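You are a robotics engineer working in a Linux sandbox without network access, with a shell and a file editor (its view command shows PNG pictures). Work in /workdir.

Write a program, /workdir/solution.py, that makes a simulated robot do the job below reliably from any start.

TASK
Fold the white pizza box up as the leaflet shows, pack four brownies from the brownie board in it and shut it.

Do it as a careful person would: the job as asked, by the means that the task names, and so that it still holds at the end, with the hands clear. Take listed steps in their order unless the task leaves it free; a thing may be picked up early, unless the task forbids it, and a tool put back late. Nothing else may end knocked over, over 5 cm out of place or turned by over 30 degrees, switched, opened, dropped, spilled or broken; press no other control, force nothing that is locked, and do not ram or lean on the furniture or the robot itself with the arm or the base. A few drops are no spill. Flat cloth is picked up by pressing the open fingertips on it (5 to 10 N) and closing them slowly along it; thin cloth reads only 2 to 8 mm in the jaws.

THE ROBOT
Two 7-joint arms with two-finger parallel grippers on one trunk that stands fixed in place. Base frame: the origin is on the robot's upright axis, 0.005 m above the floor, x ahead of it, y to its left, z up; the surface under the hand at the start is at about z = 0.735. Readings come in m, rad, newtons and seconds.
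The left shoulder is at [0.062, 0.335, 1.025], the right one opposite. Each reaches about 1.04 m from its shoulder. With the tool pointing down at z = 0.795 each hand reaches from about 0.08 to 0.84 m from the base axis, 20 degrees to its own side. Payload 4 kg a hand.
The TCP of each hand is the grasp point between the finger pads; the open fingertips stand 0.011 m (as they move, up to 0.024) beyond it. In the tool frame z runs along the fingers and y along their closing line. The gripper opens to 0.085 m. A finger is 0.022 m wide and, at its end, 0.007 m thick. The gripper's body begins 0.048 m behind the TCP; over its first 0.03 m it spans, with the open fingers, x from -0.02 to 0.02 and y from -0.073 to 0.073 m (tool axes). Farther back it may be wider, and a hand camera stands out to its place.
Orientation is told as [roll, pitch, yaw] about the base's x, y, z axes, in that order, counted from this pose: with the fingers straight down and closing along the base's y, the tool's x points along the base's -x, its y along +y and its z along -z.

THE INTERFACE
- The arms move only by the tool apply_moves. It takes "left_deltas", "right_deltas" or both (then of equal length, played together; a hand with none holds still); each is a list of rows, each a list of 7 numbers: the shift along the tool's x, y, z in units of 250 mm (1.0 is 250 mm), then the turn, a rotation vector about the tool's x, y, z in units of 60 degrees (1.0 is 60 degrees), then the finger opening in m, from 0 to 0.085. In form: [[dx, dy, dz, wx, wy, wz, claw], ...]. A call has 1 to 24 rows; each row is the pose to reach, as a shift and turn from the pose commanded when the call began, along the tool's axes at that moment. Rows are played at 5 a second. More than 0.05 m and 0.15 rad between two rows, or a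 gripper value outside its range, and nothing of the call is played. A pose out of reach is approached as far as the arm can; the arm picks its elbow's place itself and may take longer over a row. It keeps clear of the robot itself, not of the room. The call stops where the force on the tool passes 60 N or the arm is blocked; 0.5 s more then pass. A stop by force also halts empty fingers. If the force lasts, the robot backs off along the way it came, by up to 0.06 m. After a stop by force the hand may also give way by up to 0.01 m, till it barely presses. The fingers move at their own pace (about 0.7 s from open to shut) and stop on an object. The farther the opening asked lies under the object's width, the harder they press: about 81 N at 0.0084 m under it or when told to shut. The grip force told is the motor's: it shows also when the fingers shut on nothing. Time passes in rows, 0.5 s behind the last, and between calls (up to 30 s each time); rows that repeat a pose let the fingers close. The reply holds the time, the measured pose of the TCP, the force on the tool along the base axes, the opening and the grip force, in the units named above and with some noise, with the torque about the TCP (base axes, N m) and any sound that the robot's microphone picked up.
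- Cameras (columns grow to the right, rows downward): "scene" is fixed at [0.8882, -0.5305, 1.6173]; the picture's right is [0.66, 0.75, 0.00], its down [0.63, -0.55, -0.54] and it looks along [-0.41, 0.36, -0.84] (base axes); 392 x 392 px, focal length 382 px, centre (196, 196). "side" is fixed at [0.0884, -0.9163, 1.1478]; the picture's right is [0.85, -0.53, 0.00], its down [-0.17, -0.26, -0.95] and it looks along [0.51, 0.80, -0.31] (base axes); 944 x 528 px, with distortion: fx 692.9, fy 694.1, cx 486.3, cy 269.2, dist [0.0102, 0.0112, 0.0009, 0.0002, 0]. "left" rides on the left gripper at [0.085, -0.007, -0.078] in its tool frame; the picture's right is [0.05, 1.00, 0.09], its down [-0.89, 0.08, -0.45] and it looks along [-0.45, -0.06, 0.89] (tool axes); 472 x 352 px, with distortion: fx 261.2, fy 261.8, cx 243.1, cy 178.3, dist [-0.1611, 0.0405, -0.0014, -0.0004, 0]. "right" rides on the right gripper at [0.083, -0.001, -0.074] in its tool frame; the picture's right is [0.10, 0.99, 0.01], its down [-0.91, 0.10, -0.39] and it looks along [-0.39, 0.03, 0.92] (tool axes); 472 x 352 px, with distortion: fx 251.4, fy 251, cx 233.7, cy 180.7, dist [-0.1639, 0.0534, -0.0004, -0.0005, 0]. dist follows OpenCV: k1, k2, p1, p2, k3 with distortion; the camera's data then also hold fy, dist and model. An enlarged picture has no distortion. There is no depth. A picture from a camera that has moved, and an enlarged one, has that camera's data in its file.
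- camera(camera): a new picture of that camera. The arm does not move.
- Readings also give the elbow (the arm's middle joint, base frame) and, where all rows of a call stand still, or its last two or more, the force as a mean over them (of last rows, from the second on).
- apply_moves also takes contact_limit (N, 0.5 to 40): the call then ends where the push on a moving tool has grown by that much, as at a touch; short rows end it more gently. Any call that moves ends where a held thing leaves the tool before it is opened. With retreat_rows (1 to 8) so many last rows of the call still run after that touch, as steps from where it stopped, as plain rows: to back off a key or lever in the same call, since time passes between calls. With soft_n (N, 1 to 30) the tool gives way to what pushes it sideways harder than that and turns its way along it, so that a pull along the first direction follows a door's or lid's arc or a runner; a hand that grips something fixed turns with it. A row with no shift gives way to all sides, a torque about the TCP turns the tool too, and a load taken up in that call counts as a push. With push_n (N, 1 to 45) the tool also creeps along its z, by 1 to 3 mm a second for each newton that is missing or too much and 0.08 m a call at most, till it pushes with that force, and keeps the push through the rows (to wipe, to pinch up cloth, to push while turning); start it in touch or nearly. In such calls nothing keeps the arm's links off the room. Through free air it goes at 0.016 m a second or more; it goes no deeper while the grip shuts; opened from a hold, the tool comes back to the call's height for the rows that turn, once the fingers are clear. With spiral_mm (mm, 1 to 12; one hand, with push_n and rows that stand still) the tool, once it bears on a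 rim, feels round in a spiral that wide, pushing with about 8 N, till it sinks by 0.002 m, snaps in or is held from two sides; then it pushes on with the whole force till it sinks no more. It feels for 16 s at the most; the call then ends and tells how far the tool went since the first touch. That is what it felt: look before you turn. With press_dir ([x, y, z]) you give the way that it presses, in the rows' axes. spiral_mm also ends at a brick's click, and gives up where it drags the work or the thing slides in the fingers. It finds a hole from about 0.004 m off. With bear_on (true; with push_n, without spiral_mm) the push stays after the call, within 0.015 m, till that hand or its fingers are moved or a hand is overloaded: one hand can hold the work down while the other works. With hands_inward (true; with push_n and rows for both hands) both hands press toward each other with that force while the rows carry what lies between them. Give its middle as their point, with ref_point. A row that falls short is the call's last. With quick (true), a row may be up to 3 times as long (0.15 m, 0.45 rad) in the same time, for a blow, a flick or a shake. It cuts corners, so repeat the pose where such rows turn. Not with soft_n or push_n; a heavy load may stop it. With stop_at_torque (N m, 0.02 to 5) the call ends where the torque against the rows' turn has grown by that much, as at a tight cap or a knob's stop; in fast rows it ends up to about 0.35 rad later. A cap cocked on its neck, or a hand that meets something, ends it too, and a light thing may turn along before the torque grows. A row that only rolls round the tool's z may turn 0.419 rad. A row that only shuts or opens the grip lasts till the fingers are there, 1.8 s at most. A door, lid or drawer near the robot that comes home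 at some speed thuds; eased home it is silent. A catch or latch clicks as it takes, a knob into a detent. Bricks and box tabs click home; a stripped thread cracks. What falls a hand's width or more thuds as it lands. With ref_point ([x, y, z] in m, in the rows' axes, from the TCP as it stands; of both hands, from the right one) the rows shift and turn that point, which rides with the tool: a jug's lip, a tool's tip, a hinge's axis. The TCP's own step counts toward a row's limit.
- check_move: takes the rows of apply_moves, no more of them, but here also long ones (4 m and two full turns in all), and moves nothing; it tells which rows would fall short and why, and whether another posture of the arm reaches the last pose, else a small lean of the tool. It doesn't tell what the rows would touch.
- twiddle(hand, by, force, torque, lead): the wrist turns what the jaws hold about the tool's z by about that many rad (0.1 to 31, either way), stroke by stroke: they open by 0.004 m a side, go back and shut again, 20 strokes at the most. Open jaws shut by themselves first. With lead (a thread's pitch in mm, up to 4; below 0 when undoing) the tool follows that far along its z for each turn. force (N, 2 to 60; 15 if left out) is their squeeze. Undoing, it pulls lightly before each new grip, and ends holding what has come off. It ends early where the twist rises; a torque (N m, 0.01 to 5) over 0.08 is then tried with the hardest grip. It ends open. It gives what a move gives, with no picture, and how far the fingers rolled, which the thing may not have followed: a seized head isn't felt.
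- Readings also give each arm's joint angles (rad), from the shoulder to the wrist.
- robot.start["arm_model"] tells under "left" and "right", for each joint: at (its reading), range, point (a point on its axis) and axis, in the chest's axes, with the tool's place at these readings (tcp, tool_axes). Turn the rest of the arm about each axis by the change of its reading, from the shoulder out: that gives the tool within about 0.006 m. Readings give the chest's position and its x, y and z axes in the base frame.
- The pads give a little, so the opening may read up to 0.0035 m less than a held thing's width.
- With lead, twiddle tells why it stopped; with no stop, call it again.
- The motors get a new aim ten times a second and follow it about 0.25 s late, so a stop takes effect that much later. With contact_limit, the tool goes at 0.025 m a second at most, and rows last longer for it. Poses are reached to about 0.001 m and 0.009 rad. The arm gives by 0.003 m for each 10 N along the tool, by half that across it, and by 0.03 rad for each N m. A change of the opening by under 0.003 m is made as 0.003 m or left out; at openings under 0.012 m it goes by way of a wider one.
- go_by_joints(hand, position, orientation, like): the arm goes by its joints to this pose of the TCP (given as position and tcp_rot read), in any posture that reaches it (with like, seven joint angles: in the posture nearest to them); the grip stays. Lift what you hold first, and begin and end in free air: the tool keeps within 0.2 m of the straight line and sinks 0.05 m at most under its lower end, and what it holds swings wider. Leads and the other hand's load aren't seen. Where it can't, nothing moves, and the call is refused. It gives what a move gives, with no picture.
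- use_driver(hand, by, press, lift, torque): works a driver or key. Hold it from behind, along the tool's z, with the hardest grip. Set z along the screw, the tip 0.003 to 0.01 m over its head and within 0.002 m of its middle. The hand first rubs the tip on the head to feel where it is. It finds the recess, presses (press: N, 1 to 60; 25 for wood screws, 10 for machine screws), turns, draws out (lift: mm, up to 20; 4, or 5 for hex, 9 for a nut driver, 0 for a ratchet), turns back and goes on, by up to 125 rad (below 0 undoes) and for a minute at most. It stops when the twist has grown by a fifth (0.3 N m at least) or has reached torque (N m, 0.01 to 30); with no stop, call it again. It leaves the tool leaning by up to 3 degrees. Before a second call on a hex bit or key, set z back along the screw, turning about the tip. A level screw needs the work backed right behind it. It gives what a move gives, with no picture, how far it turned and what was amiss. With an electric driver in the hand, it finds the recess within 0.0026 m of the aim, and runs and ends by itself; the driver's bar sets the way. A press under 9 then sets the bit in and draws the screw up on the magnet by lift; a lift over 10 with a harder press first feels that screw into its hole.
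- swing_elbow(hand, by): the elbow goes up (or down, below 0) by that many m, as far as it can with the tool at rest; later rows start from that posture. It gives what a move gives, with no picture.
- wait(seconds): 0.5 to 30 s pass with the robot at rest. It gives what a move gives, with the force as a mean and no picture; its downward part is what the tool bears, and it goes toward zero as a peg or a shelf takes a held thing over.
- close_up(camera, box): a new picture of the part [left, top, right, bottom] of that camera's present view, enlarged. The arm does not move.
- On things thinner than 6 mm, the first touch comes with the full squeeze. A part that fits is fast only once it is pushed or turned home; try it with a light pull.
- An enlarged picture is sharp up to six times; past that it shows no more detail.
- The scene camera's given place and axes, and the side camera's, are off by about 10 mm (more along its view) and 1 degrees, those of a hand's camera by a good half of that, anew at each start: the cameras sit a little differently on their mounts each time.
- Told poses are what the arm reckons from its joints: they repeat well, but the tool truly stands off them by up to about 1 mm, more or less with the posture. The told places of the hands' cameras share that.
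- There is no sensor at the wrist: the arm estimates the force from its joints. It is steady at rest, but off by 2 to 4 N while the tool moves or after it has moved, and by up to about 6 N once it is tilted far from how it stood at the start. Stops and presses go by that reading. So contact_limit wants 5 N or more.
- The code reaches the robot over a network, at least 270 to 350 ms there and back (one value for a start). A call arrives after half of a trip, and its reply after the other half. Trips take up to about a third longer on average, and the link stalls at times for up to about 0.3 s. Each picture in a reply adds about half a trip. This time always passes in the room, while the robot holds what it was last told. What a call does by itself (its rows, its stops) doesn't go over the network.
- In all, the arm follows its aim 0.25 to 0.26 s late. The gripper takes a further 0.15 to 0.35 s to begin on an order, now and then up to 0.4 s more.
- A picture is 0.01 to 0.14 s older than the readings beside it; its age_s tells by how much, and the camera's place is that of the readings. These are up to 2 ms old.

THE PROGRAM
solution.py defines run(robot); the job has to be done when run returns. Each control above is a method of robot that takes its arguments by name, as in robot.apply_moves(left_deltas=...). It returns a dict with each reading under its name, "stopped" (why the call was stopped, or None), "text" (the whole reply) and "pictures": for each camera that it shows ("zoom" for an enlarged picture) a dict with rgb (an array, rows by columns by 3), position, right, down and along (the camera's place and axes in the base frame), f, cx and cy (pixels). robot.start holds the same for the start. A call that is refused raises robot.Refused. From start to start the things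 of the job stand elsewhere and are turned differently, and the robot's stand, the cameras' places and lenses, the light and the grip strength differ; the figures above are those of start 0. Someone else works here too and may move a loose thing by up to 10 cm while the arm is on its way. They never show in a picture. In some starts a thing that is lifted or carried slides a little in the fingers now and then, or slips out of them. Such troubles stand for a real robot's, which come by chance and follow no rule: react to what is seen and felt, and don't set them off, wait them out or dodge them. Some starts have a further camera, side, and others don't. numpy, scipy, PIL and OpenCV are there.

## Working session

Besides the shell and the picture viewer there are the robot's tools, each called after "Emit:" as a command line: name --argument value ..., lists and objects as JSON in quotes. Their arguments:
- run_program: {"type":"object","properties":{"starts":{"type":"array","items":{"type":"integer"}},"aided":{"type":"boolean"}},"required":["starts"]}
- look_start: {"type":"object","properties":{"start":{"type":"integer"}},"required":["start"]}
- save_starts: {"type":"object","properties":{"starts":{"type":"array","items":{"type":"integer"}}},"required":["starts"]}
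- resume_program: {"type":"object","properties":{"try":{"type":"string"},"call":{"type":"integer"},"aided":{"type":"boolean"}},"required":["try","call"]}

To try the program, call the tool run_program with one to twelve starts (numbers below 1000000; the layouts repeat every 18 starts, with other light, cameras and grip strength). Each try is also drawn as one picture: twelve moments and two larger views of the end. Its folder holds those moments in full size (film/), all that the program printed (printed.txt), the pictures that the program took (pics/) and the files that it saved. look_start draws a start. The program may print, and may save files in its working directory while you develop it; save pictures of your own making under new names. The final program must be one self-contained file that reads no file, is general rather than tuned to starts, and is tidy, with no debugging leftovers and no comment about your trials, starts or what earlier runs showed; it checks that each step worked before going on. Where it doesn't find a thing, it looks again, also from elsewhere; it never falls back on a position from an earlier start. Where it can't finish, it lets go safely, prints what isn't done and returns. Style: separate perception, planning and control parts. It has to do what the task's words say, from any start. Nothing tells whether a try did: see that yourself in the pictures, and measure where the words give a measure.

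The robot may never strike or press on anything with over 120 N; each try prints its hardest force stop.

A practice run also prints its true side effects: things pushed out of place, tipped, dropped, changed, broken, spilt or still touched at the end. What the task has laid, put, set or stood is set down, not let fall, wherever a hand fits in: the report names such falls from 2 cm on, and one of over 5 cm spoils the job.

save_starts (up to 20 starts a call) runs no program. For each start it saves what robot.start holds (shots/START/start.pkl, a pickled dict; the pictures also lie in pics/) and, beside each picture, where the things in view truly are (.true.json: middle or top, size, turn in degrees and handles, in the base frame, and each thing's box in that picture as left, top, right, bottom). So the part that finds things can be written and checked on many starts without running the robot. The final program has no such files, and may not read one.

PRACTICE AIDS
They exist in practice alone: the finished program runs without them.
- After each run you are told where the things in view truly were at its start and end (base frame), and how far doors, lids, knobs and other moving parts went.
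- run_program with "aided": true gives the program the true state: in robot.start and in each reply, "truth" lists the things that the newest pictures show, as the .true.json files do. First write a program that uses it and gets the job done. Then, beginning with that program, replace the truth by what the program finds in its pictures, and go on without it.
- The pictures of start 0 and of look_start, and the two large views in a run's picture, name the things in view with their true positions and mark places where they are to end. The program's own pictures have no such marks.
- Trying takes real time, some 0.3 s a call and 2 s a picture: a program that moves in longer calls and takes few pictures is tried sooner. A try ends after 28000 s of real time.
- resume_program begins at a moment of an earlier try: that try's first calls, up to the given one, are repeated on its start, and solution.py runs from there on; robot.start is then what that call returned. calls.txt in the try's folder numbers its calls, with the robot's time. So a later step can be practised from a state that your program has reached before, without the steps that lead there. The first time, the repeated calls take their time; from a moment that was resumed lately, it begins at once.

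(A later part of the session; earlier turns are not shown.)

Emit:
run_program --starts '[0,1,6,10]' --aided true

```text
start 0: the program ran to its end; ended at 749 s after 357 calls; force stops 0; side effects: none; picture: runs/050_start0/film.png
truly, at the start (base frame, m): white pizza box middle [0.529, 0.042, 0.737], turned 9.0 degrees; brownie middle [0.517, -0.35, 0.76], turned 29.0 degrees; white pizza box inside top [0.529, 0.044, 0.738], turned 9.0 degrees; brownie middle [0.427, -0.301, 0.76], turned -126.0 degrees; brownie middle [0.353, -0.324, 0.76], turned -2.0 degrees; brownie middle [0.408, -0.396, 0.76], turned 85.0 degrees; white pizza box left side middle [0.422, 0.025, 0.737], turned to 0.0 degrees (shut 90.0, open 0.0); white pizza box left back ear middle [0.407, 0.121, 0.737], turned to 0.0 degrees (shut 90.0, open 0.0); white pizza box back wall middle [0.514, 0.139, 0.737], turned to -0.0 degrees (shut 90.0, open 0.0); white pizza box left front ear middle [0.439, -0.074, 0.737], turned to -0.0 degrees (shut 90.0, open 0.0); white pizza box front wall middle [0.545, -0.055, 0.737], turned to -0.0 degrees (shut 90.0, open 0.0); white pizza box wall top middle [0.549, -0.079, 0.737], turned to -0.0 degrees (shut 90.0, open 0.0); white pizza box left lid wing middle [0.401, 0.218, 0.737], turned to 0.0 degrees (shut 90.0, open 0.0); white pizza box lid middle [0.499, 0.231, 0.737], turned to 0.0 degrees (shut 90.0, open 0.0); white pizza box right side middle [0.636, 0.059, 0.737], turned to 0.0 degrees (shut 90.0, open 0.0); white pizza box inner wall middle [0.553, -0.103, 0.737], turned to 0.0 degrees (shut 90.0, open 0.0)
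truly, at the end (base frame, m): white pizza box middle [0.461, 0.041, 0.737], turned -10.0 degrees; brownie middle [0.517, -0.35, 0.76], turned 29.0 degrees; white pizza box inside top [0.462, 0.042, 0.738], turned -10.0 degrees; brownie middle [0.427, -0.301, 0.76], turned -126.0 degrees; brownie middle [0.353, -0.324, 0.76], turned -2.0 degrees; brownie middle [0.408, -0.396, 0.76], turned 85.0 degrees; white pizza box left lid wing middle [0.402, 0.179, 0.832], turned to 89.6 degrees (shut 90.0, open 0.0); white pizza box left back ear middle [0.412, 0.122, 0.759], turned to 92.5 degrees (shut 90.0, open 0.0); white pizza box left side middle [0.376, 0.055, 0.759], turned to 88.7 degrees (shut 90.0, open 0.0); white pizza box lid middle [0.485, 0.179, 0.824], turned to 41.2 degrees (shut 90.0, open 0.0); white pizza box back wall middle [0.478, 0.135, 0.747], turned to 27.8 degrees (shut 90.0, open 0.0); white pizza box lid flap middle [0.488, 0.196, 0.906], turned to 48.5 degrees (shut 90.0, open 0.0); white pizza box left front ear middle [0.39, -0.022, 0.759], turned to 89.5 degrees (shut 90.0, open 0.0); white pizza box wall top middle [0.449, -0.032, 0.78], turned to 82.5 degrees (shut 90.0, open 0.0); white pizza box right back ear middle [0.535, 0.101, 0.759], turned to 92.7 degrees (shut 90.0, open 0.0); white pizza box right lid wing middle [0.563, 0.151, 0.832], turned to 91.6 degrees (shut 90.0, open 0.0)
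truly, parts that move: white pizza box left side turns from 90 (shut) to 0 (open) degrees: 0 at the start, 0 to 142 on the way, 88.7 at the end; white pizza box left back ear turns from 90 (shut) to 0 (open) degrees: 0 at the start, -16.7 to 172 on the way, 92.5 at the end; white pizza box back wall turns from 90 (shut) to 0 (open) degrees: -0 at the start, -0 to 83.1 on the way, 27.8 at the end; white pizza box left front ear turns from 90 (shut) to 0 (open) degrees: -0 at the start, -16.7 to 172 on the way, 89.5 at the end; white pizza box front wall turns from 90 (shut) to 0 (open) degrees: -0 at the start, -0 to 91 on the way, 89.4 at the end; white pizza box wall top turns from 90 (shut) to 0 (open) degrees: -0 at the start, -0 to 97.6 on the way, 82.5 at the end; white pizza box left lid wing turns from 90 (shut) to 0 (open) degrees: 0 at the start, 0 to 172 on the way, 89.6 at the end; white pizza box lid turns from 90 (shut) to 0 (open) degrees: 0 at the start, 0 to 82.3 on the way, 41.2 at the end
  return _methods._mean(a, axis=axis, dtype=dtype,
  ret = ret.dtype.type(ret / rcount)
Trying again: the brownie isn't where it was.
Trying again: the brownie isn't where it was.
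Trying again: the brownie isn't where it was.
Trying again: the brownie isn't where it was.
Trying again: the brownie isn't where it was.
Trying again: the brownie isn't where it was.
Trying again: the brownie isn't where it was.
Trying again: the brownie isn't where it was.
Trying again: the brownie isn't where it was.
Trying again: the brownie isn't where it was.
Trying again: the brownie isn't where it was.
Trying again: the brownie isn't where it was.
FAILED not all four brownies are in the box

start 1: the program ran to its end; ended at 790 s after 382 calls; force stops 0; side effects: none; picture: runs/050_start1/film.png
truly, at the start (base frame, m): white pizza box middle [0.596, 0.148, 0.742], turned -106.0 degrees; brownie middle [0.547, -0.199, 0.765], turned -112.0 degrees; white pizza box inside top [0.598, 0.147, 0.743], turned -106.0 degrees; brownie middle [0.508, -0.282, 0.765], turned -115.0 degrees; brownie middle [0.492, -0.153, 0.765], turned 117.0 degrees; brownie middle [0.406, -0.209, 0.765], turned 57.0 degrees; brownie board middle [0.494, -0.2, 0.746], turned -39.0 degrees; white pizza box front wall middle [0.501, 0.174, 0.742], turned to -0.0 degrees (shut 90.0, open 0.0); white pizza box wall top middle [0.477, 0.181, 0.742], turned to -0.0 degrees (shut 90.0, open 0.0); white pizza box inner wall middle [0.454, 0.188, 0.742], turned to 0.0 degrees (shut 90.0, open 0.0); white pizza box left front ear middle [0.529, 0.279, 0.742], turned to -0.0 degrees (shut 90.0, open 0.0); white pizza box right front ear middle [0.47, 0.071, 0.742], turned to -0.0 degrees (shut 90.0, open 0.0); white pizza box left side middle [0.625, 0.252, 0.742], turned to 0.0 degrees (shut 90.0, open 0.0); white pizza box right side middle [0.567, 0.044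, 0.742], turned to 0.0 degrees (shut 90.0, open 0.0); white pizza box back wall middle [0.691, 0.121, 0.742], turned to -0.0 degrees (shut 90.0, open 0.0); white pizza box left back ear middle [0.719, 0.225, 0.742], turned to 0.0 degrees (shut 90.0, open 0.0)
truly, at the end (base frame, m): white pizza box middle [0.482, 0.186, 0.742], turned -20.0 degrees; brownie middle [0.547, -0.199, 0.765], turned -112.0 degrees; white pizza box inside top [0.483, 0.187, 0.743], turned -20.0 degrees; brownie middle [0.508, -0.282, 0.765], turned -115.0 degrees; brownie middle [0.492, -0.153, 0.765], turned 117.0 degrees; brownie middle [0.406, -0.209, 0.765], turned 57.0 degrees; white pizza box left front ear middle [0.4, 0.137, 0.764], turned to 89.5 degrees (shut 90.0, open 0.0); white pizza box wall top middle [0.457, 0.117, 0.785], turned to 83.2 degrees (shut 90.0, open 0.0); white pizza box left side middle [0.4, 0.216, 0.764], turned to 88.7 degrees (shut 90.0, open 0.0); white pizza box inner wall middle [0.458, 0.12, 0.765], turned to 95.8 degrees (shut 90.0, open 0.0); white pizza box front wall middle [0.455, 0.113, 0.764], turned to 89.4 degrees (shut 90.0, open 0.0); white pizza box lid flap middle [0.533, 0.324, 0.916], turned to 49.5 degrees (shut 90.0, open 0.0); white pizza box left back ear middle [0.448, 0.275, 0.764], turned to 92.1 degrees (shut 90.0, open 0.0); white pizza box right front ear middle [0.513, 0.096, 0.764], turned to 89.5 degrees (shut 90.0, open 0.0); white pizza box left lid wing middle [0.445, 0.327, 0.841], turned to 86.3 degrees (shut 90.0, open 0.0); white pizza box right side middle [0.564, 0.156, 0.764], turned to 88.7 degrees (shut 90.0, open 0.0)
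truly, parts that move: white pizza box front wall turns from 90 (shut) to 0 (open) degrees: -0 at the start, -0 to 90.8 on the way, 89.4 at the end; white pizza box wall top turns from 90 (shut) to 0 (open) degrees: -0 at the start, -0 to 99 on the way, 83.2 at the end; white pizza box inner wall turns from 90 (shut) to 0 (open) degrees: 0 at the start, 0 to 108.2 on the way, 95.8 at the end; white pizza box left front ear turns from 90 (shut) to 0 (open) degrees: -0 at the start, -9.6 to 171.2 on the way, 89.5 at the end; white pizza box right front ear turns from 90 (shut) to 0 (open) degrees: -0 at the start, -6.4 to 172 on the way, 89.5 at the end; white pizza box left side turns from 90 (shut) to 0 (open) degrees: 0 at the start, 0 to 138.9 on the way, 88.7 at the end; white pizza box right side turns from 90 (shut) to 0 (open) degrees: 0 at the start, 0 to 137.5 on the way, 88.7 at the end; white pizza box back wall turns from 90 (shut) to 0 (open) degrees: -0 at the start, -0.1 to 80 on the way, 32.1 at the end
Trying again: a side wall doesn't stand.
  return _methods._mean(a, axis=axis, dtype=dtype,
  ret = ret.dtype.type(ret / rcount)
Trying again: the brownie isn't where it was.
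Trying again: the brownie isn't where it was.
Trying again: the brownie isn't where it was.
Trying again: the brownie isn't where it was.
Trying again: the brownie isn't where it was.
Trying again: the brownie isn't where it was.
Trying again: the brownie isn't where it was.
Trying again: the brownie isn't where it was.
Trying again: the brownie isn't where it was.
Trying again: the brownie isn't where it was.
Trying again: the brownie isn't where it was.
Trying again: the brownie isn't where it was.
FAILED not all four brownies are in the box

start 6: the program ran to its end; ended at 367 s after 167 calls; force stops 0; side effects: none; picture: runs/050_start6/film.png
truly, at the start (base frame, m): white pizza box middle [0.448, 0.12, 0.751], turned -92.0 degrees; brownie middle [0.544, -0.19, 0.774], turned 114.0 degrees; white pizza box inside top [0.449, 0.12, 0.752], turned -92.0 degrees; brownie middle [0.49, -0.095, 0.774], turned -130.0 degrees; brownie middle [0.573, -0.098, 0.774], turned 163.0 degrees; brownie middle [0.454, -0.197, 0.774], turned -45.0 degrees; white pizza box back wall middle [0.546, 0.117, 0.751], turned to -0.0 degrees (shut 90.0, open 0.0); white pizza box left back ear middle [0.548, 0.225, 0.751], turned to 0.0 degrees (shut 90.0, open 0.0); white pizza box left side middle [0.451, 0.228, 0.751], turned to 0.0 degrees (shut 90.0, open 0.0); white pizza box lid middle [0.639, 0.115, 0.751], turned to 0.0 degrees (shut 90.0, open 0.0); brownie board middle [0.516, -0.144, 0.755], turned 165.0 degrees; white pizza box left lid wing middle [0.645, 0.213, 0.751], turned to 0.0 degrees (shut 90.0, open 0.0); white pizza box right back ear middle [0.542, 0.009, 0.751], turned to 0.0 degrees (shut 90.0, open 0.0); white pizza box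 right side middle [0.445, 0.012, 0.751], turned to 0.0 degrees (shut 90.0, open 0.0); white pizza box front wall middle [0.349, 0.123, 0.751], turned to -0.0 degrees (shut 90.0, open 0.0); white pizza box right lid wing middle [0.639, 0.016, 0.751], turned to 0.0 degrees (shut 90.0, open 0.0)
truly, at the end (base frame, m): white pizza box middle [0.501, 0.19, 0.751], turned -105.0 degrees; brownie middle [0.544, -0.19, 0.774], turned 114.0 degrees; white pizza box inside top [0.502, 0.19, 0.752], turned -105.0 degrees; brownie middle [0.49, -0.095, 0.774], turned -130.0 degrees; brownie middle [0.573, -0.098, 0.774], turned 163.0 degrees; brownie middle [0.454, -0.197, 0.774], turned -45.0 degrees; white pizza box left side middle [0.523, 0.276, 0.772], turned to 83.4 degrees (shut 90.0, open 0.0); white pizza box right back ear middle [0.554, 0.109, 0.775], turned to 92.4 degrees (shut 90.0, open 0.0); white pizza box left back ear middle [0.587, 0.234, 0.775], turned to 92.6 degrees (shut 90.0, open 0.0); white pizza box right side middle [0.478, 0.104, 0.772], turned to 83.0 degrees (shut 90.0, open 0.0); white pizza box left front ear middle [0.448, 0.268, 0.775], turned to 94.6 degrees (shut 90.0, open 0.0); white pizza box inner wall middle [0.42, 0.212, 0.804], turned to 34.6 degrees (shut 90.0, open 0.0); white pizza box wall top middle [0.402, 0.216, 0.788], turned to 57.0 degrees (shut 90.0, open 0.0); white pizza box right lid wing middle [0.663, 0.046, 0.751], turned to 0.0 degrees (shut 90.0, open 0.0); white pizza box back wall middle [0.596, 0.165, 0.751], turned to 0.1 degrees (shut 90.0, open 0.0); white pizza box right front ear middle [0.415, 0.148, 0.776], turned to 92.3 degrees (shut 90.0, open 0.0)
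truly, parts that move: white pizza box back wall turns from 90 (shut) to 0 (open) degrees: -0 at the start, -0.1 to 0.1 on the way, 0.1 at the end; white pizza box left back ear turns from 90 (shut) to 0 (open) degrees: 0 at the start, -16.4 to 172 on the way, 92.6 at the end; white pizza box left side turns from 90 (shut) to 0 (open) degrees: 0 at the start, 0 to 141.9 on the way, 83.4 at the end; white pizza box lid turns from 90 (shut) to 0 (open) degrees: 0 at the start, 0 to 0.1 on the way, -0 at the end; white pizza box left lid wing turns from 90 (shut) to 0 (open) degrees: 0 at the start, 0 to 0 on the way, 0 at the end; white pizza box right back ear turns from 90 (shut) to 0 (open) degrees: 0 at the start, -14.4 to 171.9 on the way, 92.4 at the end; white pizza box right side turns from 90 (shut) to 0 (open) degrees: 0 at the start, 0 to 141.2 on the way, 83 at the end; white pizza box front wall turns from 90 (shut) to 0 (open) degrees: -0 at the start, -0 to 91.2 on the way, 52.2 at the end
FAILED the tabs haven't clicked in

start 10: the program ran to its end; ended at 807 s after 372 calls; force stops 0; side effects: none; picture: runs/050_start10/film.png
truly, at the start (base frame, m): white pizza box middle [0.558, 0.07, 0.732], turned -117.0 degrees; brownie middle [0.51, -0.238, 0.757], turned -116.0 degrees; white pizza box inside top [0.56, 0.069, 0.733], turned -117.0 degrees; brownie middle [0.589, -0.336, 0.757], turned 118.0 degrees; brownie middle [0.426, -0.309, 0.757], turned 129.0 degrees; brownie middle [0.483, -0.401, 0.757], turned 131.0 degrees; brownie board middle [0.508, -0.313, 0.737], turned 34.0 degrees; white pizza box right front ear middle [0.42, 0.019, 0.732], turned to -0.0 degrees (shut 90.0, open 0.0); white pizza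 box inner wall middle [0.427, 0.136, 0.732], turned to 0.0 degrees (shut 90.0, open 0.0); white pizza box wall top middle [0.449, 0.125, 0.732], turned to -0.0 degrees (shut 90.0, open 0.0); white pizza box front wall middle [0.471, 0.114, 0.732], turned to -0.0 degrees (shut 90.0, open 0.0); white pizza box right side middle [0.51, -0.027, 0.732], turned to 0.0 degrees (shut 90.0, open 0.0); white pizza box right back ear middle [0.597, -0.071, 0.732], turned to 0.0 degrees (shut 90.0, open 0.0); white pizza box left front ear middle [0.518, 0.211, 0.732], turned to -0.0 degrees (shut 90.0, open 0.0); white pizza box right lid wing middle [0.687, -0.106, 0.732], turned to 0.0 degrees (shut 90.0, open 0.0); white pizza box back wall middle [0.646, 0.025, 0.732], turned to -0.0 degrees (shut 90.0, open 0.0)
truly, at the end (base frame, m): white pizza box middle [0.469, 0.048, 0.732], turned -11.0 degrees; brownie middle [0.442, 0.091, 0.747], turned -100.0 degrees; white pizza box inside top [0.47, 0.05, 0.733], turned -11.0 degrees; brownie middle [0.589, -0.336, 0.757], turned 118.0 degrees; brownie middle [0.426, -0.309, 0.757], turned 129.0 degrees; brownie middle [0.483, -0.401, 0.757], turned 131.0 degrees; white pizza box right lid wing middle [0.572, 0.152, 0.831], turned to 89.3 degrees (shut 90.0, open 0.0); white pizza box right back ear middle [0.544, 0.107, 0.754], turned to 92.8 degrees (shut 90.0, open 0.0); white pizza box lid middle [0.494, 0.181, 0.823], turned to 38.3 degrees (shut 90.0, open 0.0); white pizza box right side middle [0.555, 0.032, 0.753], turned to 88.6 degrees (shut 90.0, open 0.0); white pizza box lid flap middle [0.497, 0.195, 0.906], turned to 48.6 degrees (shut 90.0, open 0.0); white pizza box back wall middle [0.487, 0.141, 0.744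], turned to 33.1 degrees (shut 90.0, open 0.0); white pizza box right front ear middle [0.515, -0.035, 0.754], turned to 89.5 degrees (shut 90.0, open 0.0); white pizza box left back ear middle [0.421, 0.13, 0.754], turned to 92.9 degrees (shut 90.0, open 0.0); white pizza box left lid wing middle [0.411, 0.182, 0.831], turned to 91.8 degrees (shut 90.0, open 0.0); white pizza box wall top middle [0.456, -0.024, 0.775], turned to 81.1 degrees (shut 90.0, open 0.0)
truly, parts that move: white pizza box right front ear turns from 90 (shut) to 0 (open) degrees: -0 at the start, -12.7 to 172 on the way, 89.5 at the end; white pizza box inner wall turns from 90 (shut) to 0 (open) degrees: 0 at the start, 0 to 109.1 on the way, 97.8 at the end; white pizza box wall top turns from 90 (shut) to 0 (open) degrees: -0 at the start, -0 to 98.9 on the way, 81.1 at the end; white pizza box front wall turns from 90 (shut) to 0 (open) degrees: -0 at the start, -0 to 90.9 on the way, 89.4 at the end; white pizza box right side turns from 90 (shut) to 0 (open) degrees: 0 at the start, 0 to 140.4 on the way, 88.6 at the end; white pizza box right back ear turns from 90 (shut) to 0 (open) degrees: 0 at the start, -12.7 to 172 on the way, 92.8 at the end; white pizza box left front ear turns from 90 (shut) to 0 (open) degrees: -0 at the start, -12.2 to 172 on the way, 89.5 at the end; white pizza box right lid wing turns from 90 (shut) to 0 (open) degrees: 0 at the start, 0 to 172 on the way, 89.3 at the end
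Trying again: the brownie isn't where it was.
Trying again: the brownie isn't where it was.
Trying again: the brownie isn't where it was.
Trying again: the brownie isn't where it was.
Trying again: the brownie isn't where it was.
Trying again: the brownie isn't where it was.
Trying again: the brownie isn't where it was.
Trying again: the brownie isn't where it was.
Trying again: the brownie isn't where it was.
Trying again: the brownie isn't where it was.
Trying again: the brownie isn't where it was.
FAILED not all four brownies are in the box
```

```bash
cd /workdir; for r in runs/050_*; do echo "== $r"; grep -v " play .* e([^)]*) $" $r/log.txt | sed 's/ t[0-9]* / /' | cut -c1-200| tail -n 22; done
```

```text
== runs/050_start0
c306 v56 locate 0.99 e(0.5 -0.2 0.8 -0.1) 
PRINT c309 Trying again: the brownie isn't where it was.
c315 v59 locate 0.99 e(0.5 -0.1 0.8 -0.1) 
PRINT c318 Trying again: the brownie isn't where it was.
c324 v62 locate 1.00 e(0.6 0.1 0.8 -0.1) 
PRINT c327 Trying again: the brownie isn't where it was.
c333 v65 locate 0.99 e(0.6 -0.3 0.8 -0.1) 
PRINT c336 Trying again: the brownie isn't where it was.
c342 v68 locate 1.00 e(0.4 0.8 0.8 -0.2) 
PRINT c345 Trying again: the brownie isn't where it was.
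c351 v71 locate 0.98 e(0.4 0.7 0.8 -0.2) 
PRINT c354 Trying again: the brownie isn't where it was.
PRINT c357 FAILED not all four brownies are in the box
Traceback (most recent call last):
  File "solution.py", line 1572, in run
    j.attempt(j.survey); j.raise_sides(); j.fold_ears(); j.fold_front(); j.raise_lid(); j.fold_lid_flaps(); j.pack(); j.shut()
                                                                                                            ~~~~~~^^
  File "solution.py", line 1491, in pack
    raise Failure("not all four brownies are in the box")
<run_path>.Failure: not all four brownies are in the box

END BW=33 FW=89 IW=97 L=41 LBE=92 LF=48 LFE=89 LLW=91 LS=88 RBE=92 RFE=89 RLW=91 RS=88 WT=81
== runs/050_start1
c331 v60 locate 1.00 e(-0.2 -0.3 0.3 -0.1) 
PRINT c334 Trying again: the brownie isn't where it was.
c340 v63 locate 1.00 e(-0.0 -0.1 0.3 -0.1) 
PRINT c343 Trying again: the brownie isn't where it was.
c349 v66 locate 1.00 e(-0.1 -0.1 0.3 -0.1) 
PRINT c352 Trying again: the brownie isn't where it was.
c358 v69 locate 1.00 e(0.3 -0.4 0.3 -0.1) 
PRINT c361 Trying again: the brownie isn't where it was.
c367 v72 locate 1.00 e(0.2 -0.6 0.3 -0.2) 
PRINT c370 Trying again: the brownie isn't where it was.
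c376 v75 locate 1.00 e(0.2 -0.0 0.3 -0.2) 
PRINT c379 Trying again: the brownie isn't where it was.
PRINT c382 FAILED not all four brownies are in the box
Traceback (most recent call last):
  File "solution.py", line 1572, in run
    j.attempt(j.survey); j.raise_sides(); j.fold_ears(); j.fold_front(); j.raise_lid(); j.fold_lid_flaps(); j.pack(); j.shut()
                                                                                                            ~~~~~~^^
  File "solution.py", line 1491, in pack
    raise Failure("not all four brownies are in the box")
<run_path>.Failure: not all four brownies are in the box

END BW=34 FW=89 IW=97 L=40 LBE=92 LF=49 LFE=91 LLW=86 LS=88 RBE=92 RFE=89 RLW=89 RS=88 WT=81
== runs/050_start10
c321 v59 locate 0.96 e(-0.8 0.2 0.4 0.4) 
PRINT c324 Trying again: the brownie isn't where it was.
c330 v62 locate 0.95 e(-1.0 -0.1 0.4 0.4) 
PRINT c333 Trying again: the brownie isn't where it was.
c339 v65 locate 0.96 e(-0.8 -0.1 0.4 -0.4) 
PRINT c342 Trying again: the brownie isn't where it was.
c348 v68 locate 0.94 e(-1.0 -0.3 0.4 -0.4) 
PRINT c351 Trying again: the brownie isn't where it was.
c357 v71 locate 0.96 e(-0.9 0.0 0.4 -0.5) L=38
PRINT c360 Trying again: the brownie isn't where it was.
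c366 v74 locate 0.96 e(-1.0 -0.1 0.4 -0.4) 
PRINT c369 Trying again: the brownie isn't where it was.
PRINT c372 FAILED not all four brownies are in the box
Traceback (most recent call last):
  File "solution.py", line 1572, in run
    j.attempt(j.survey); j.raise_sides(); j.fold_ears(); j.fold_front(); j.raise_lid(); j.fold_lid_flaps(); j.pack(); j.shut()
                                                                                                            ~~~~~~^^
  File "solution.py", line 1491, in pack
    raise Failure("not all four brownies are in the box")
<run_path>.Failure: not all four brownies are in the box

END BW=35 FW=89 IW=98 L=38 LBE=93 LF=49 LFE=89 LLW=91 LS=88 RBE=92 RFE=89 RLW=91 RS=88 WT=80
== runs/050_start6
c100 v20 play r w0.0 e(0.6 0.1 0.4 -0.2) RFE=92 RS=70
c104 v20 play r w0.0 e(0.6 0.1 0.4 -0.2) RBE=92
c107 v20 play r w0.0 e(0.6 0.1 0.4 -0.2) RS=83
c112 v22 locate 0.98 e(0.9 -0.1 0.4 -0.2) 
c112 v22 fold_ears_of [80, 97, 97] e(0.9 -0.1 0.4 -0.2) 
c116 v22 begin 0,0,36 e(0.9 -0.1 0.4 -0.2) 
c126 v22 play r w50.4 e(0.9 -0.1 0.4 -0.2) FW=36 WT=37
c131 v24 locate 0.91 e(-0.4 -1.6 0.4 -0.5) 
c135 v24 begin 1,-2,35 e(-0.4 -1.6 0.4 -0.5) 
c156 v24 play r w20.4 e(-0.4 -1.6 0.4 -0.5) FW=88 IW=61 LFE=89 LS=90 RFE=89 RS=90 WT=96
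c162 v24 play r w0.0 e(-0.4 -1.6 0.4 -0.5) FW=51 IW=45 LFE=93 RFE=93 WT=75
c167 v26 locate 0.91 e(-0.3 -1.5 0.4 -0.4) IW=34 LS=83 RS=83 WT=57
PRINT c167 FAILED the tabs haven't clicked in
Traceback (most recent call last):
  File "solution.py", line 1572, in run
    j.attempt(j.survey); j.raise_sides(); j.fold_ears(); j.fold_front(); j.raise_lid(); j.fold_lid_flaps(); j.pack(); j.shut()
                                                         ~~~~~~~~~~~~^^
  File "solution.py", line 1388, in fold_front
    raise Failure("the tabs haven't clicked in")
<run_path>.Failure: the tabs haven't clicked in

END FW=51 IW=34 LBE=92 LFE=93 LS=83 RBE=92 RFE=93 RS=83 WT=57
```

```bash
cd /workdir && wc -l dev/src/* && cat dev/build.sh && cat dev/src/0_geometry.py dev/src/1_perception.py
```

```text
  158 dev/src/0_geometry.py
  268 dev/src/1_perception.py
  142 dev/src/1b_things.py
  117 dev/src/2a_planning.py
  271 dev/src/2b_folds.py
  139 dev/src/2c_places.py
  127 dev/src/3_control.py
  277 dev/src/4_job.py
 1499 total
#!/bin/bash
cd /workdir; cat $(ls dev/src/*.py | LC_ALL=C sort) "$@" > solution.py; python3 -m py_compile solution.py; rm -rf __pycache__
"""Fold the pizza box as the leaflet shows, pack four brownies in it and shut it.

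Lengths are in mm and angles in degrees. The box's frame lies on the table under the
middle of its floor, with y toward the lid, x toward the right side wall and z up.
"""
import itertools
import re
from collections import namedtuple
from functools import partial

import cv2
import numpy as np
from scipy import ndimage
from scipy.optimize import least_squares
from scipy.spatial.distance import cdist
from scipy.spatial.transform import Rotation

# ------------------------------------------------------------------------- geometry

HANDS = ("left", "right")
OTHER = {"left": "right", "right": "left"}
BOTH = (-1, 1)
TOOL_DOWN = np.diag([-1.0, 1.0, -1.0])
UP = np.array([0.0, 0.0, 1.0])


def cosd(angle):
    return np.cos(np.radians(angle))


def sind(angle):
    return np.sin(np.radians(angle))


def wrap(angle, period=360):
    return (angle + period / 2) % period - period / 2


def heading(vector):
    return np.degrees(np.arctan2(vector[..., 1], vector[..., 0]))


def turn(axis, angle):
    """Matrix of a turn about the axis "x", "y" or "z"."""
    i, j = {"x": (1, 2), "y": (2, 0), "z": (0, 1)}[axis]
    matrix = np.eye(3)
    matrix[i, i] = matrix[j, j] = cosd(angle)
    matrix[j, i] = sind(angle)
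    matrix[i, j] = -matrix[j, i]
    return matrix


def tip_reach(opening):
    """How far the fingertips stand beyond the TCP at this opening."""
    return np.sqrt(57.15 ** 2 - (opening / 2 - 4.9) ** 2) - 32.5


class Pose(namedtuple("Pose", "tcp axes opening")):
    """Place, axes and finger opening of a hand."""

    @property
    def tips(self):
        return self.tcp + self.axes[:, 2] * tip_reach(self.opening)

    def shifted(self, by):
        return self._replace(tcp=self.tcp + by)

    def opened(self, opening):
        return self._replace(opening=opening)

    def spheres(self, body=True):
        """Middles and radii of spheres that cover the fingers, and the rest of the hand."""
        half, tip = self.opening / 2, tip_reach(self.opening)
        finger = [(half + 5, tip - 8, 14), (half + 8, tip - 28, 16), (half + 20, tip - 52, 24), (48, -66, 27)]
        local = [(0, side * y, z, r) for y, z, r in finger for side in (-1, 1)]
        if body:
            local += [(0, 0, -z, 52) for z in range(95, 330, 45)] + [(85, 0, -78, 32), (55, 0, -140, 48)]
        local = np.array(local, float)
        return self.tcp + local[:, :3] @ self.axes.T, local[:, 3]


class Frame:
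    """An origin and axes in the base frame."""

    def __init__(self, origin=(0, 0, 0), yaw=0.0, axes=None):
        self.origin = np.array(origin, float)
        self.axes = turn("z", yaw) if axes is None else axes

    @property
    def yaw(self):
        return heading(self.axes[:, 0])

    def at(self, points):
        return self.origin + np.asarray(points, float) @ self.axes.T

    def local(self, points):
        return (np.asarray(points, float) - self.origin) @ self.axes

    def sub(self, x, y, z=0.0, yaw=0.0, axes=None):
        return Frame(self.at((x, y, z)), axes=self.axes @ (turn("z", yaw) if axes is None else axes))

    def hand(self, x, y, z, camera, opening=0.0, lean=0.0, toward=0.0, pad=None):
        """Pose with the fingertips at x, y, z and the hand's camera on the heading `camera`.

        The wrist leans by `lean` to the heading `toward`. With `pad`, the point is the
        pad's edge of the finger on that heading instead of the middle between the fingers.
        """
        axes = self.axes @ turn("z", toward) @ turn("y", lean) @ turn("z", camera - toward + 180) @ TOOL_DOWN
        offset = np.array([0.0, 0.0, tip_reach(opening)])
        if pad is not None:
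            offset[1] = np.sign(axes[:, 1] @ self.axes @ (cosd(pad), sind(pad), 0)) * opening / 2
        return Pose(self.at((x, y, z)) - axes @ offset, axes, opening)


def apart(one, other, radius=150):
    """How far two places of one thing differ, with their turn counted at this radius."""
    shift = np.linalg.norm((one.origin - other.origin)[:2])
    return shift + radius * np.radians(abs(wrap(one.yaw - other.yaw)))


class Failure(Exception):
    """A step could not be done."""


# The blank: creases and panels.
CARD = 3.0
SIDE_X, END_Y, EAR_Y, WING_X = 86.5, 76.5, 73.2, 81.7
SIDE, WALL, INNER_WALL, LID, FLAP = 43.5, 43.0, 47.5, 141.8, 35.7
RIM = 45.0

# Cut edges of the blank's right half, from the front to the back.
FRONT_CUT = [(0, -167), (29, -167), (31, -170), (63, -170), (65, -167), (80.5, -167), (84, -130)]
SIDE_CUT = [(90, -129), (117.5, -129), (127.5, -109), (127.5, -75), (130, -74),
            (130, 74), (127.5, 75), (127.5, 104), (117.5, 123.8), (95, 123.8)]
LID_CUT = [(95, 131), (100, 136), (116.7, 164), (116.7, 242), (82.5, 255.5), (82.5, 262.5),
           (77, 262.5), (65, 297), (0, 297)]


def lid_frame(box, wall, slope):
    """On the lid's crease, with z up the lid and y out of its back; both angles count from lying flat."""
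    return box.sub(0, END_Y + WALL * cosd(wall), 1.5 + WALL * sind(wall), axes=turn("x", slope - 90))


def mirrored_outline(corners):
    half = np.array([(x, y, 0) for x, y in corners], float)
    half = np.vstack([np.linspace(a, b, int(np.linalg.norm(b - a) // 20) + 2)[1:] for a, b in zip(half, half[1:])])
    return np.vstack([half, half[::-1] * (-1, 1, 1)])


BLANK_OUTLINE = mirrored_outline(FRONT_CUT + SIDE_CUT + LID_CUT)
TRAY_OUTLINE = mirrored_outline([(0, -79), (90, -79), (90, 120)] + LID_CUT)


# The other things, with the range of their sides.
BROWNIE_HEIGHT, BROWNIE_SIZES = 26.0, (41, 54)
BOARD_HEIGHT, BOARD_SIZES = 12.0, (176, 226)
STAND_HEIGHT = 280.0
PAD_GIVE = 0.5

# ----------------------------------------------------------------------- perception

Edges = namedtuple("Edges", "points normals")


def edges(*parts, pitch=5.0):
    """Points along lines given as (corners, height, sides), with normals that point off the card."""
    points, normals = [], []
    for corners, height, sides in parts:
        for a, b in zip(np.array(corners[:-1], float), np.array(corners[1:], float)):
            length = np.linalg.norm(b - a)
            way = (b - a) / length
            for along, side in itertools.product(np.arange(3, length - 2.5, pitch), sides):
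                x, y = a + along * way
                points.append((side * x, y, height))
                normals.append((side * way[1], -way[0], 0))
    return Edges(np.array(points), np.array(normals))


FLAT_PARTS = {"front": (FRONT_CUT, CARD, BOTH), "lid": (LID_CUT, CARD, BOTH),
              -1: (SIDE_CUT, CARD, [-1]), 1: (SIDE_CUT, CARD, [1])}
FLAT_BLANK = edges(*FLAT_PARTS.values())
TRAY_PARTS = {"front rim": ([(0, -78.6), (80, -78.6)], RIM, BOTH), "side rims": ([(86, -68), (86, 68)], RIM, BOTH),
              "foot": ([(0, -77.5), (87.5, -77.5), (87.5, 68)], 0, BOTH)}


def sample(image, pixels):
    """Values of a one-channel image between its pixels."""
    return ndimage.map_coordinates(image, [pixels[..., 1], pixels[..., 0]], order=1, mode="nearest")


class View:
    """A picture with its camera. `mount` corrects the camera's told place: a shift and a turn."""

    def __init__(self, name, picture, mount, hands):
        self.name, self.mount = name, mount
        self.rgb = np.asarray(picture["rgb"], np.float32)
        self.origin = np.array(picture["position"]) * 1000
        self.axes = np.column_stack([picture[key] for key in ("right", "down", "along")])
        self.focal = np.array([picture["f"], picture.get("fy", picture["f"])])
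        self.centre = np.array([picture["cx"], picture["cy"]]) - 0.5
        self.dist = np.array(picture.get("dist", np.zeros(5)), float)
        smooth = cv2.GaussianBlur(self.rgb, (0, 0), 0.7)
        self.blue = smooth[..., 2]
        self.grey = smooth.mean(axis=2)
        self.warmth = np.log((smooth[..., 0] + 6) / (self.blue + 6))
        self.clear = self.unhidden(hands)

    @property
    def eye(self):
        return self.origin + self.axes @ self.mount[:3]

    def camera_axes(self, mount):
        return self.axes @ Rotation.from_rotvec(np.radians(mount[3:])).as_matrix()

    def project(self, points, mount=None):
        """Pixels of points in the base frame; far off the picture for those it can't show."""
        mount = self.mount if mount is None else mount
        seen = (points - self.origin - self.axes @ mount[:3]) @ self.camera_axes(mount)
        depth = np.maximum(seen[..., 2], 1.0)
        x, y = seen[..., 0] / depth, seen[..., 1] / depth
        k1, k2, p1, p2, k3 = self.dist
        r2 = np.minimum(x * x + y * y, 2.4)
        radial = 1 + r2 * (k1 + r2 * (k2 + r2 * k3))
        skew = 2 * np.clip(p1 * y + p2 * x, -0.01, 0.01)
        bent = np.stack([x * (radial + skew) + p2 * r2, y * (radial + skew) + p1 * r2], axis=-1)
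        return bent * self.focal + self.centre

    def rays(self, pixels):
        """Unit vectors in the base frame through these pixels."""
        bent = (np.asarray(pixels, float).reshape(-1, 1, 2) - self.centre) / self.focal
        flat = cv2.undistortPoints(bent, np.eye(3), self.dist).reshape(-1, 2)
        rays = np.column_stack([flat, np.ones(len(flat))]) @ self.camera_axes(self.mount).T
        return rays / np.linalg.norm(rays, axis=1, keepdims=True)

    def on_level(self, pixels, height):
        rays = self.rays(pixels)
        return self.eye + rays * ((height - self.eye[2]) / np.minimum(rays[:, 2:], -0.05))

    def unhidden(self, hands, step=4):
        """Mask of the pixels that no hand covers."""
        rows, columns = self.grey.shape
        grid = np.stack(np.meshgrid(np.arange(step / 2, columns, step), np.arange(step / 2, rows, step)), axis=-1)
        rays = self.rays(grid)
        clear = np.ones(len(rays), bool)
        for hand, pose in hands.items():
            middles, radii = pose.spheres(body=hand != self.name)
            offsets = middles - self.eye
            along = rays @ offsets.T
            clear &= ~((along > 0) & ((offsets ** 2).sum(axis=1) - along ** 2 < radii ** 2)).any(axis=1)
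        coarse = clear.reshape(grid.shape[:2]).astype(np.float32)
        return cv2.resize(coarse, (columns, rows), interpolation=cv2.INTER_NEAREST)

    def shows(self, pixels):
        rows, columns = self.grey.shape
        within = (pixels >= 1).all(axis=-1) & (pixels < (columns - 2, rows - 2)).all(axis=-1)
        return within & (sample(self.clear, pixels) > 0.5)


class Chart:
    """A level grid of cells, on which pictures are laid out as seen from straight above."""

    def __init__(self, low, high, height, cell):
        self.low, self.height, self.cell = np.array(low[:2], float), height, cell
        x, y = np.meshgrid(np.arange(low[0], high[0], cell), np.arange(low[1], high[1], cell))
        self.points = np.stack([x, y, np.full(x.shape, float(height))], axis=-1)

    def cells(self, points):
        return (points[..., :2] - self.low) / self.cell

    def read(self, view, image):
        """The image's values on the chart, and where the view shows it."""
        pixels = view.project(self.points)
        return sample(image, pixels), view.shows(pixels)

    def paleness(self, view):
        """From -1 on wood to 1 on things as colourless as the card; 0 where nothing is seen."""
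        warmth, shown = self.read(view, view.warmth)
        if shown.sum() < 100:
            return np.zeros(shown.shape, np.float32)
        pale, wood = np.percentile(warmth[shown], (8, 85))
        step = np.clip((wood - pale) / 2, 0.08, 0.25)
        return (np.clip((pale + step - warmth) / (0.5 * step), -1, 1) * shown).astype(np.float32)


def search_shape(views, shape, low, high, table, yaws, cell=4.0, gap=7.0):
    """Rough place of card with these edges, its origin within low..high, and how well it matches."""
    reach = int(np.ceil((np.linalg.norm(shape.points[:, :2], axis=1).max() + gap) / cell)) + 1
    levels = []
    for level in np.unique(shape.points[:, 2]):
        chart = Chart(np.array(low) - reach * cell, np.array(high) + reach * cell, table + level, cell)
        pale = np.clip(sum(chart.paleness(view) for view in views), -1, 1)
        levels.append((shape.points[:, 2] == level, cv2.GaussianBlur(pale, (0, 0), 0.8)))
    best = (-np.inf, None)
    for yaw in yaws:
        score = 0
        for chosen, pale in levels:
            stencil = np.zeros((2 * reach + 1, 2 * reach + 1), np.float32)
            for side in (1, -1):
                spots = (shape.points[chosen] - side * gap * shape.normals[chosen]) @ turn("z", yaw).T
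                column, row = (np.round(spots[:, :2] / cell).astype(int) + reach).T
                np.add.at(stencil, (row, column), side / (2 * len(shape.points)))
            score = score + cv2.matchTemplate(pale, stencil, cv2.TM_CCORR)
        row, column = np.unravel_index(score.argmax(), score.shape)
        if score[row, column] > best[0]:
            best = (score[row, column], Frame((low[0] + column * cell, low[1] + row * cell, table), yaw))
    return best[1], best[0]


Sighting = namedtuple("Sighting", "view points pixels normals scale lengthwise found")


def sight_edges(view, shape, place, leeway):
    """Where the picture shows the card ending, within `leeway` of each expected edge point."""
    pixels = view.project(place.at(shape.points))
    tangents = view.project(place.at(shape.points + np.cross(UP, shape.normals))) - pixels
    normals = tangents[:, ::-1] * (1, -1) / (np.linalg.norm(tangents, axis=1, keepdims=True) + 1e-9)
    scale = ((view.project(place.at(shape.points + shape.normals)) - pixels) * normals).sum(axis=1)
    normals, scale = normals * np.sign(scale)[:, None], np.abs(scale)
    span = np.clip(leeway * scale, 2, 30)
    ends = (span + 3)[:, None] * normals
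    heights, outside = shape.points[:, 2], ((place.local(view.eye) - shape.points) * shape.normals).sum(axis=1)
    against_table = (heights == CARD) | ((heights > CARD) == (outside < 10))
    usable = against_table & view.shows(pixels - ends) & view.shows(pixels + ends) & (scale > 0.15)
    points, pixels, normals, scale, span = (v[usable] for v in (shape.points, pixels, normals, scale, span))

    steps = np.arange(-36, 36.1, 0.5)
    lines = pixels[:, None] + steps[None, :, None] * normals[:, None]
    beside = normals[:, None, ::-1] * (1, -1)
    blue, warmth = (np.mean([sample(image, lines + k * beside) for k in (-1.5, 0, 1.5)], axis=0)
                    for image in (view.blue, view.warmth))
    drop = np.roll(blue, 1, axis=1) - np.roll(blue, -1, axis=1)
    warming = np.roll(warmth, -7, axis=1) - np.roll(warmth, 5, axis=1)
    merit = drop * np.clip(warming / 0.15, 0, 1) * (np.abs(steps) <= span[:, None])
    merit *= (drop >= np.roll(drop, 1, axis=1)) & (drop > np.roll(drop, -1, axis=1))
    line, best = np.arange(len(points)), merit.argmax(axis=1)
    before, peak, after = (drop[line, best + k] for k in (-1, 0, 1))
    offset = steps[best] + 0.25 * (after - before) / np.maximum(2 * peak - before - after, 1e-6)
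    found = merit[line, best] > 0.04 * blue[line, best]
    return Sighting(view, points[found], (pixels + offset[:, None] * normals)[found], normals[found],
                    scale[found], np.abs(shape.normals[usable, 0]) > 0.7, found)


def misfit(sighting, place, mount=None):
    """Distances in pixels between the sighted edges and those of card at this place."""
    expected = sighting.view.project(place.at(sighting.points), mount)
    return ((sighting.pixels - expected) * sighting.normals).sum(axis=1)


MOUNT_DOUBT = np.array([6, 6, 9, 0.7, 0.7, 0.7])


def fit_shape(views, shape, place, leeways=(8, 4, 2.5), table_doubt=0.01, calibrate=False):
    """Exact place of card with these edges, and the share of them, lengthwise and across, that agree.

    The table's height may give by about `table_doubt`. With `calibrate`, the cameras'
    mounts are fitted too and are corrected in place.
    """
    mounts = {view.name: view.mount for view in views} if calibrate else {}
    table = place.origin[2]

    def unpack(values):
        return Frame(values[:3], values[3]), dict(zip(mounts, values[4:].reshape(-1, 6)))

    def errors(values):
        frame, tried = unpack(values)
        off = np.concatenate([misfit(s, frame, tried.get(s.view.name)) for s in sightings])
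        off = np.sign(off) * slack * np.sqrt(np.log1p((off / slack) ** 2))
        return np.concatenate([off, [(values[2] - table) / table_doubt], (values[:4] - start[:4]) / 30]
                              + [mount / MOUNT_DOUBT for mount in tried.values()])

    for leeway in leeways:
        sightings = [sight_edges(view, shape, place, leeway) for view in views]
        slack = leeway / 4
        start = np.concatenate([place.origin, [place.yaw], *mounts.values()])
        place, fitted = unpack(least_squares(errors, start, x_scale="jac", max_nfev=25).x)
        for name, mount in fitted.items():
            mounts[name][:] = mount
    sought = np.concatenate([s.lengthwise for s in sightings])
    agreeing = np.concatenate([s.lengthwise[s.found][np.abs(misfit(s, place)) < np.maximum(1.2, 2 * s.scale)]
                               for s in sightings])
    return place, min((agreeing == way).sum() / max((sought == way).sum(), 15) for way in (False, True))



def line_strength(views, start, end):
    """How clearly the views show an edge along this line."""
    strength = 0.0
    for view in views:
        pixels = view.project(np.linspace(start, end, 15))
        across = (pixels[-1] - pixels[0])[::-1] * (1, -1)
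        across *= 1.2 / np.linalg.norm(across)
        step = np.log((sample(view.blue, pixels + across) + 10) / (sample(view.blue, pixels - across) + 10))
        strength += np.sqrt(abs(np.median(step * view.shows(pixels))))
    return strength


def fold_angle(views, cut_edge, angles):
    """The angle at which a flap's cut edge, given as lines for an angle, shows best."""
    return max(angles, key=lambda angle: sum(max(line_strength([view], *line) for line in cut_edge(angle))
                                             for view in views))


def side_angle(views, box, side):
    def cut_edge(angle):
        return [box.at([(side * (SIDE_X + SIDE * cosd(angle) + face), y, 1.5 + SIDE * sind(angle)) for y in (-65, 65)])
                for face in (-1.5, 1.5)]

    return fold_angle(views, cut_edge, range(0, 130, 2))


def ear_angle(views, box, side, end, slope):
    wall = box.sub(side * SIDE_X, end * EAR_Y, 1.5, axes=turn("y", side * (90 - slope)))

    def cut_edge(angle):
        ear = wall.sub(0, 0, yaw=side * end * angle)
        return [ear.at([(face, end * along, 41) for along in (10, 33)]) for face in (-1.5, 1.5)]

    return fold_angle(views, cut_edge, range(-20, 150, 3))


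def wing_angle(views, box, side):
    def cut_edge(angle):
        wings = [lid_frame(box, 35, slope).sub(side * WING_X, 0, yaw=-side * angle) for slope in range(62, 82, 3)]
        return [wing.at([(side * 35, face, up) for up in (50, 118)]) for wing in wings for face in (-1.5, 1.5)]

    return fold_angle(views, cut_edge, range(30, 130, 3))
```

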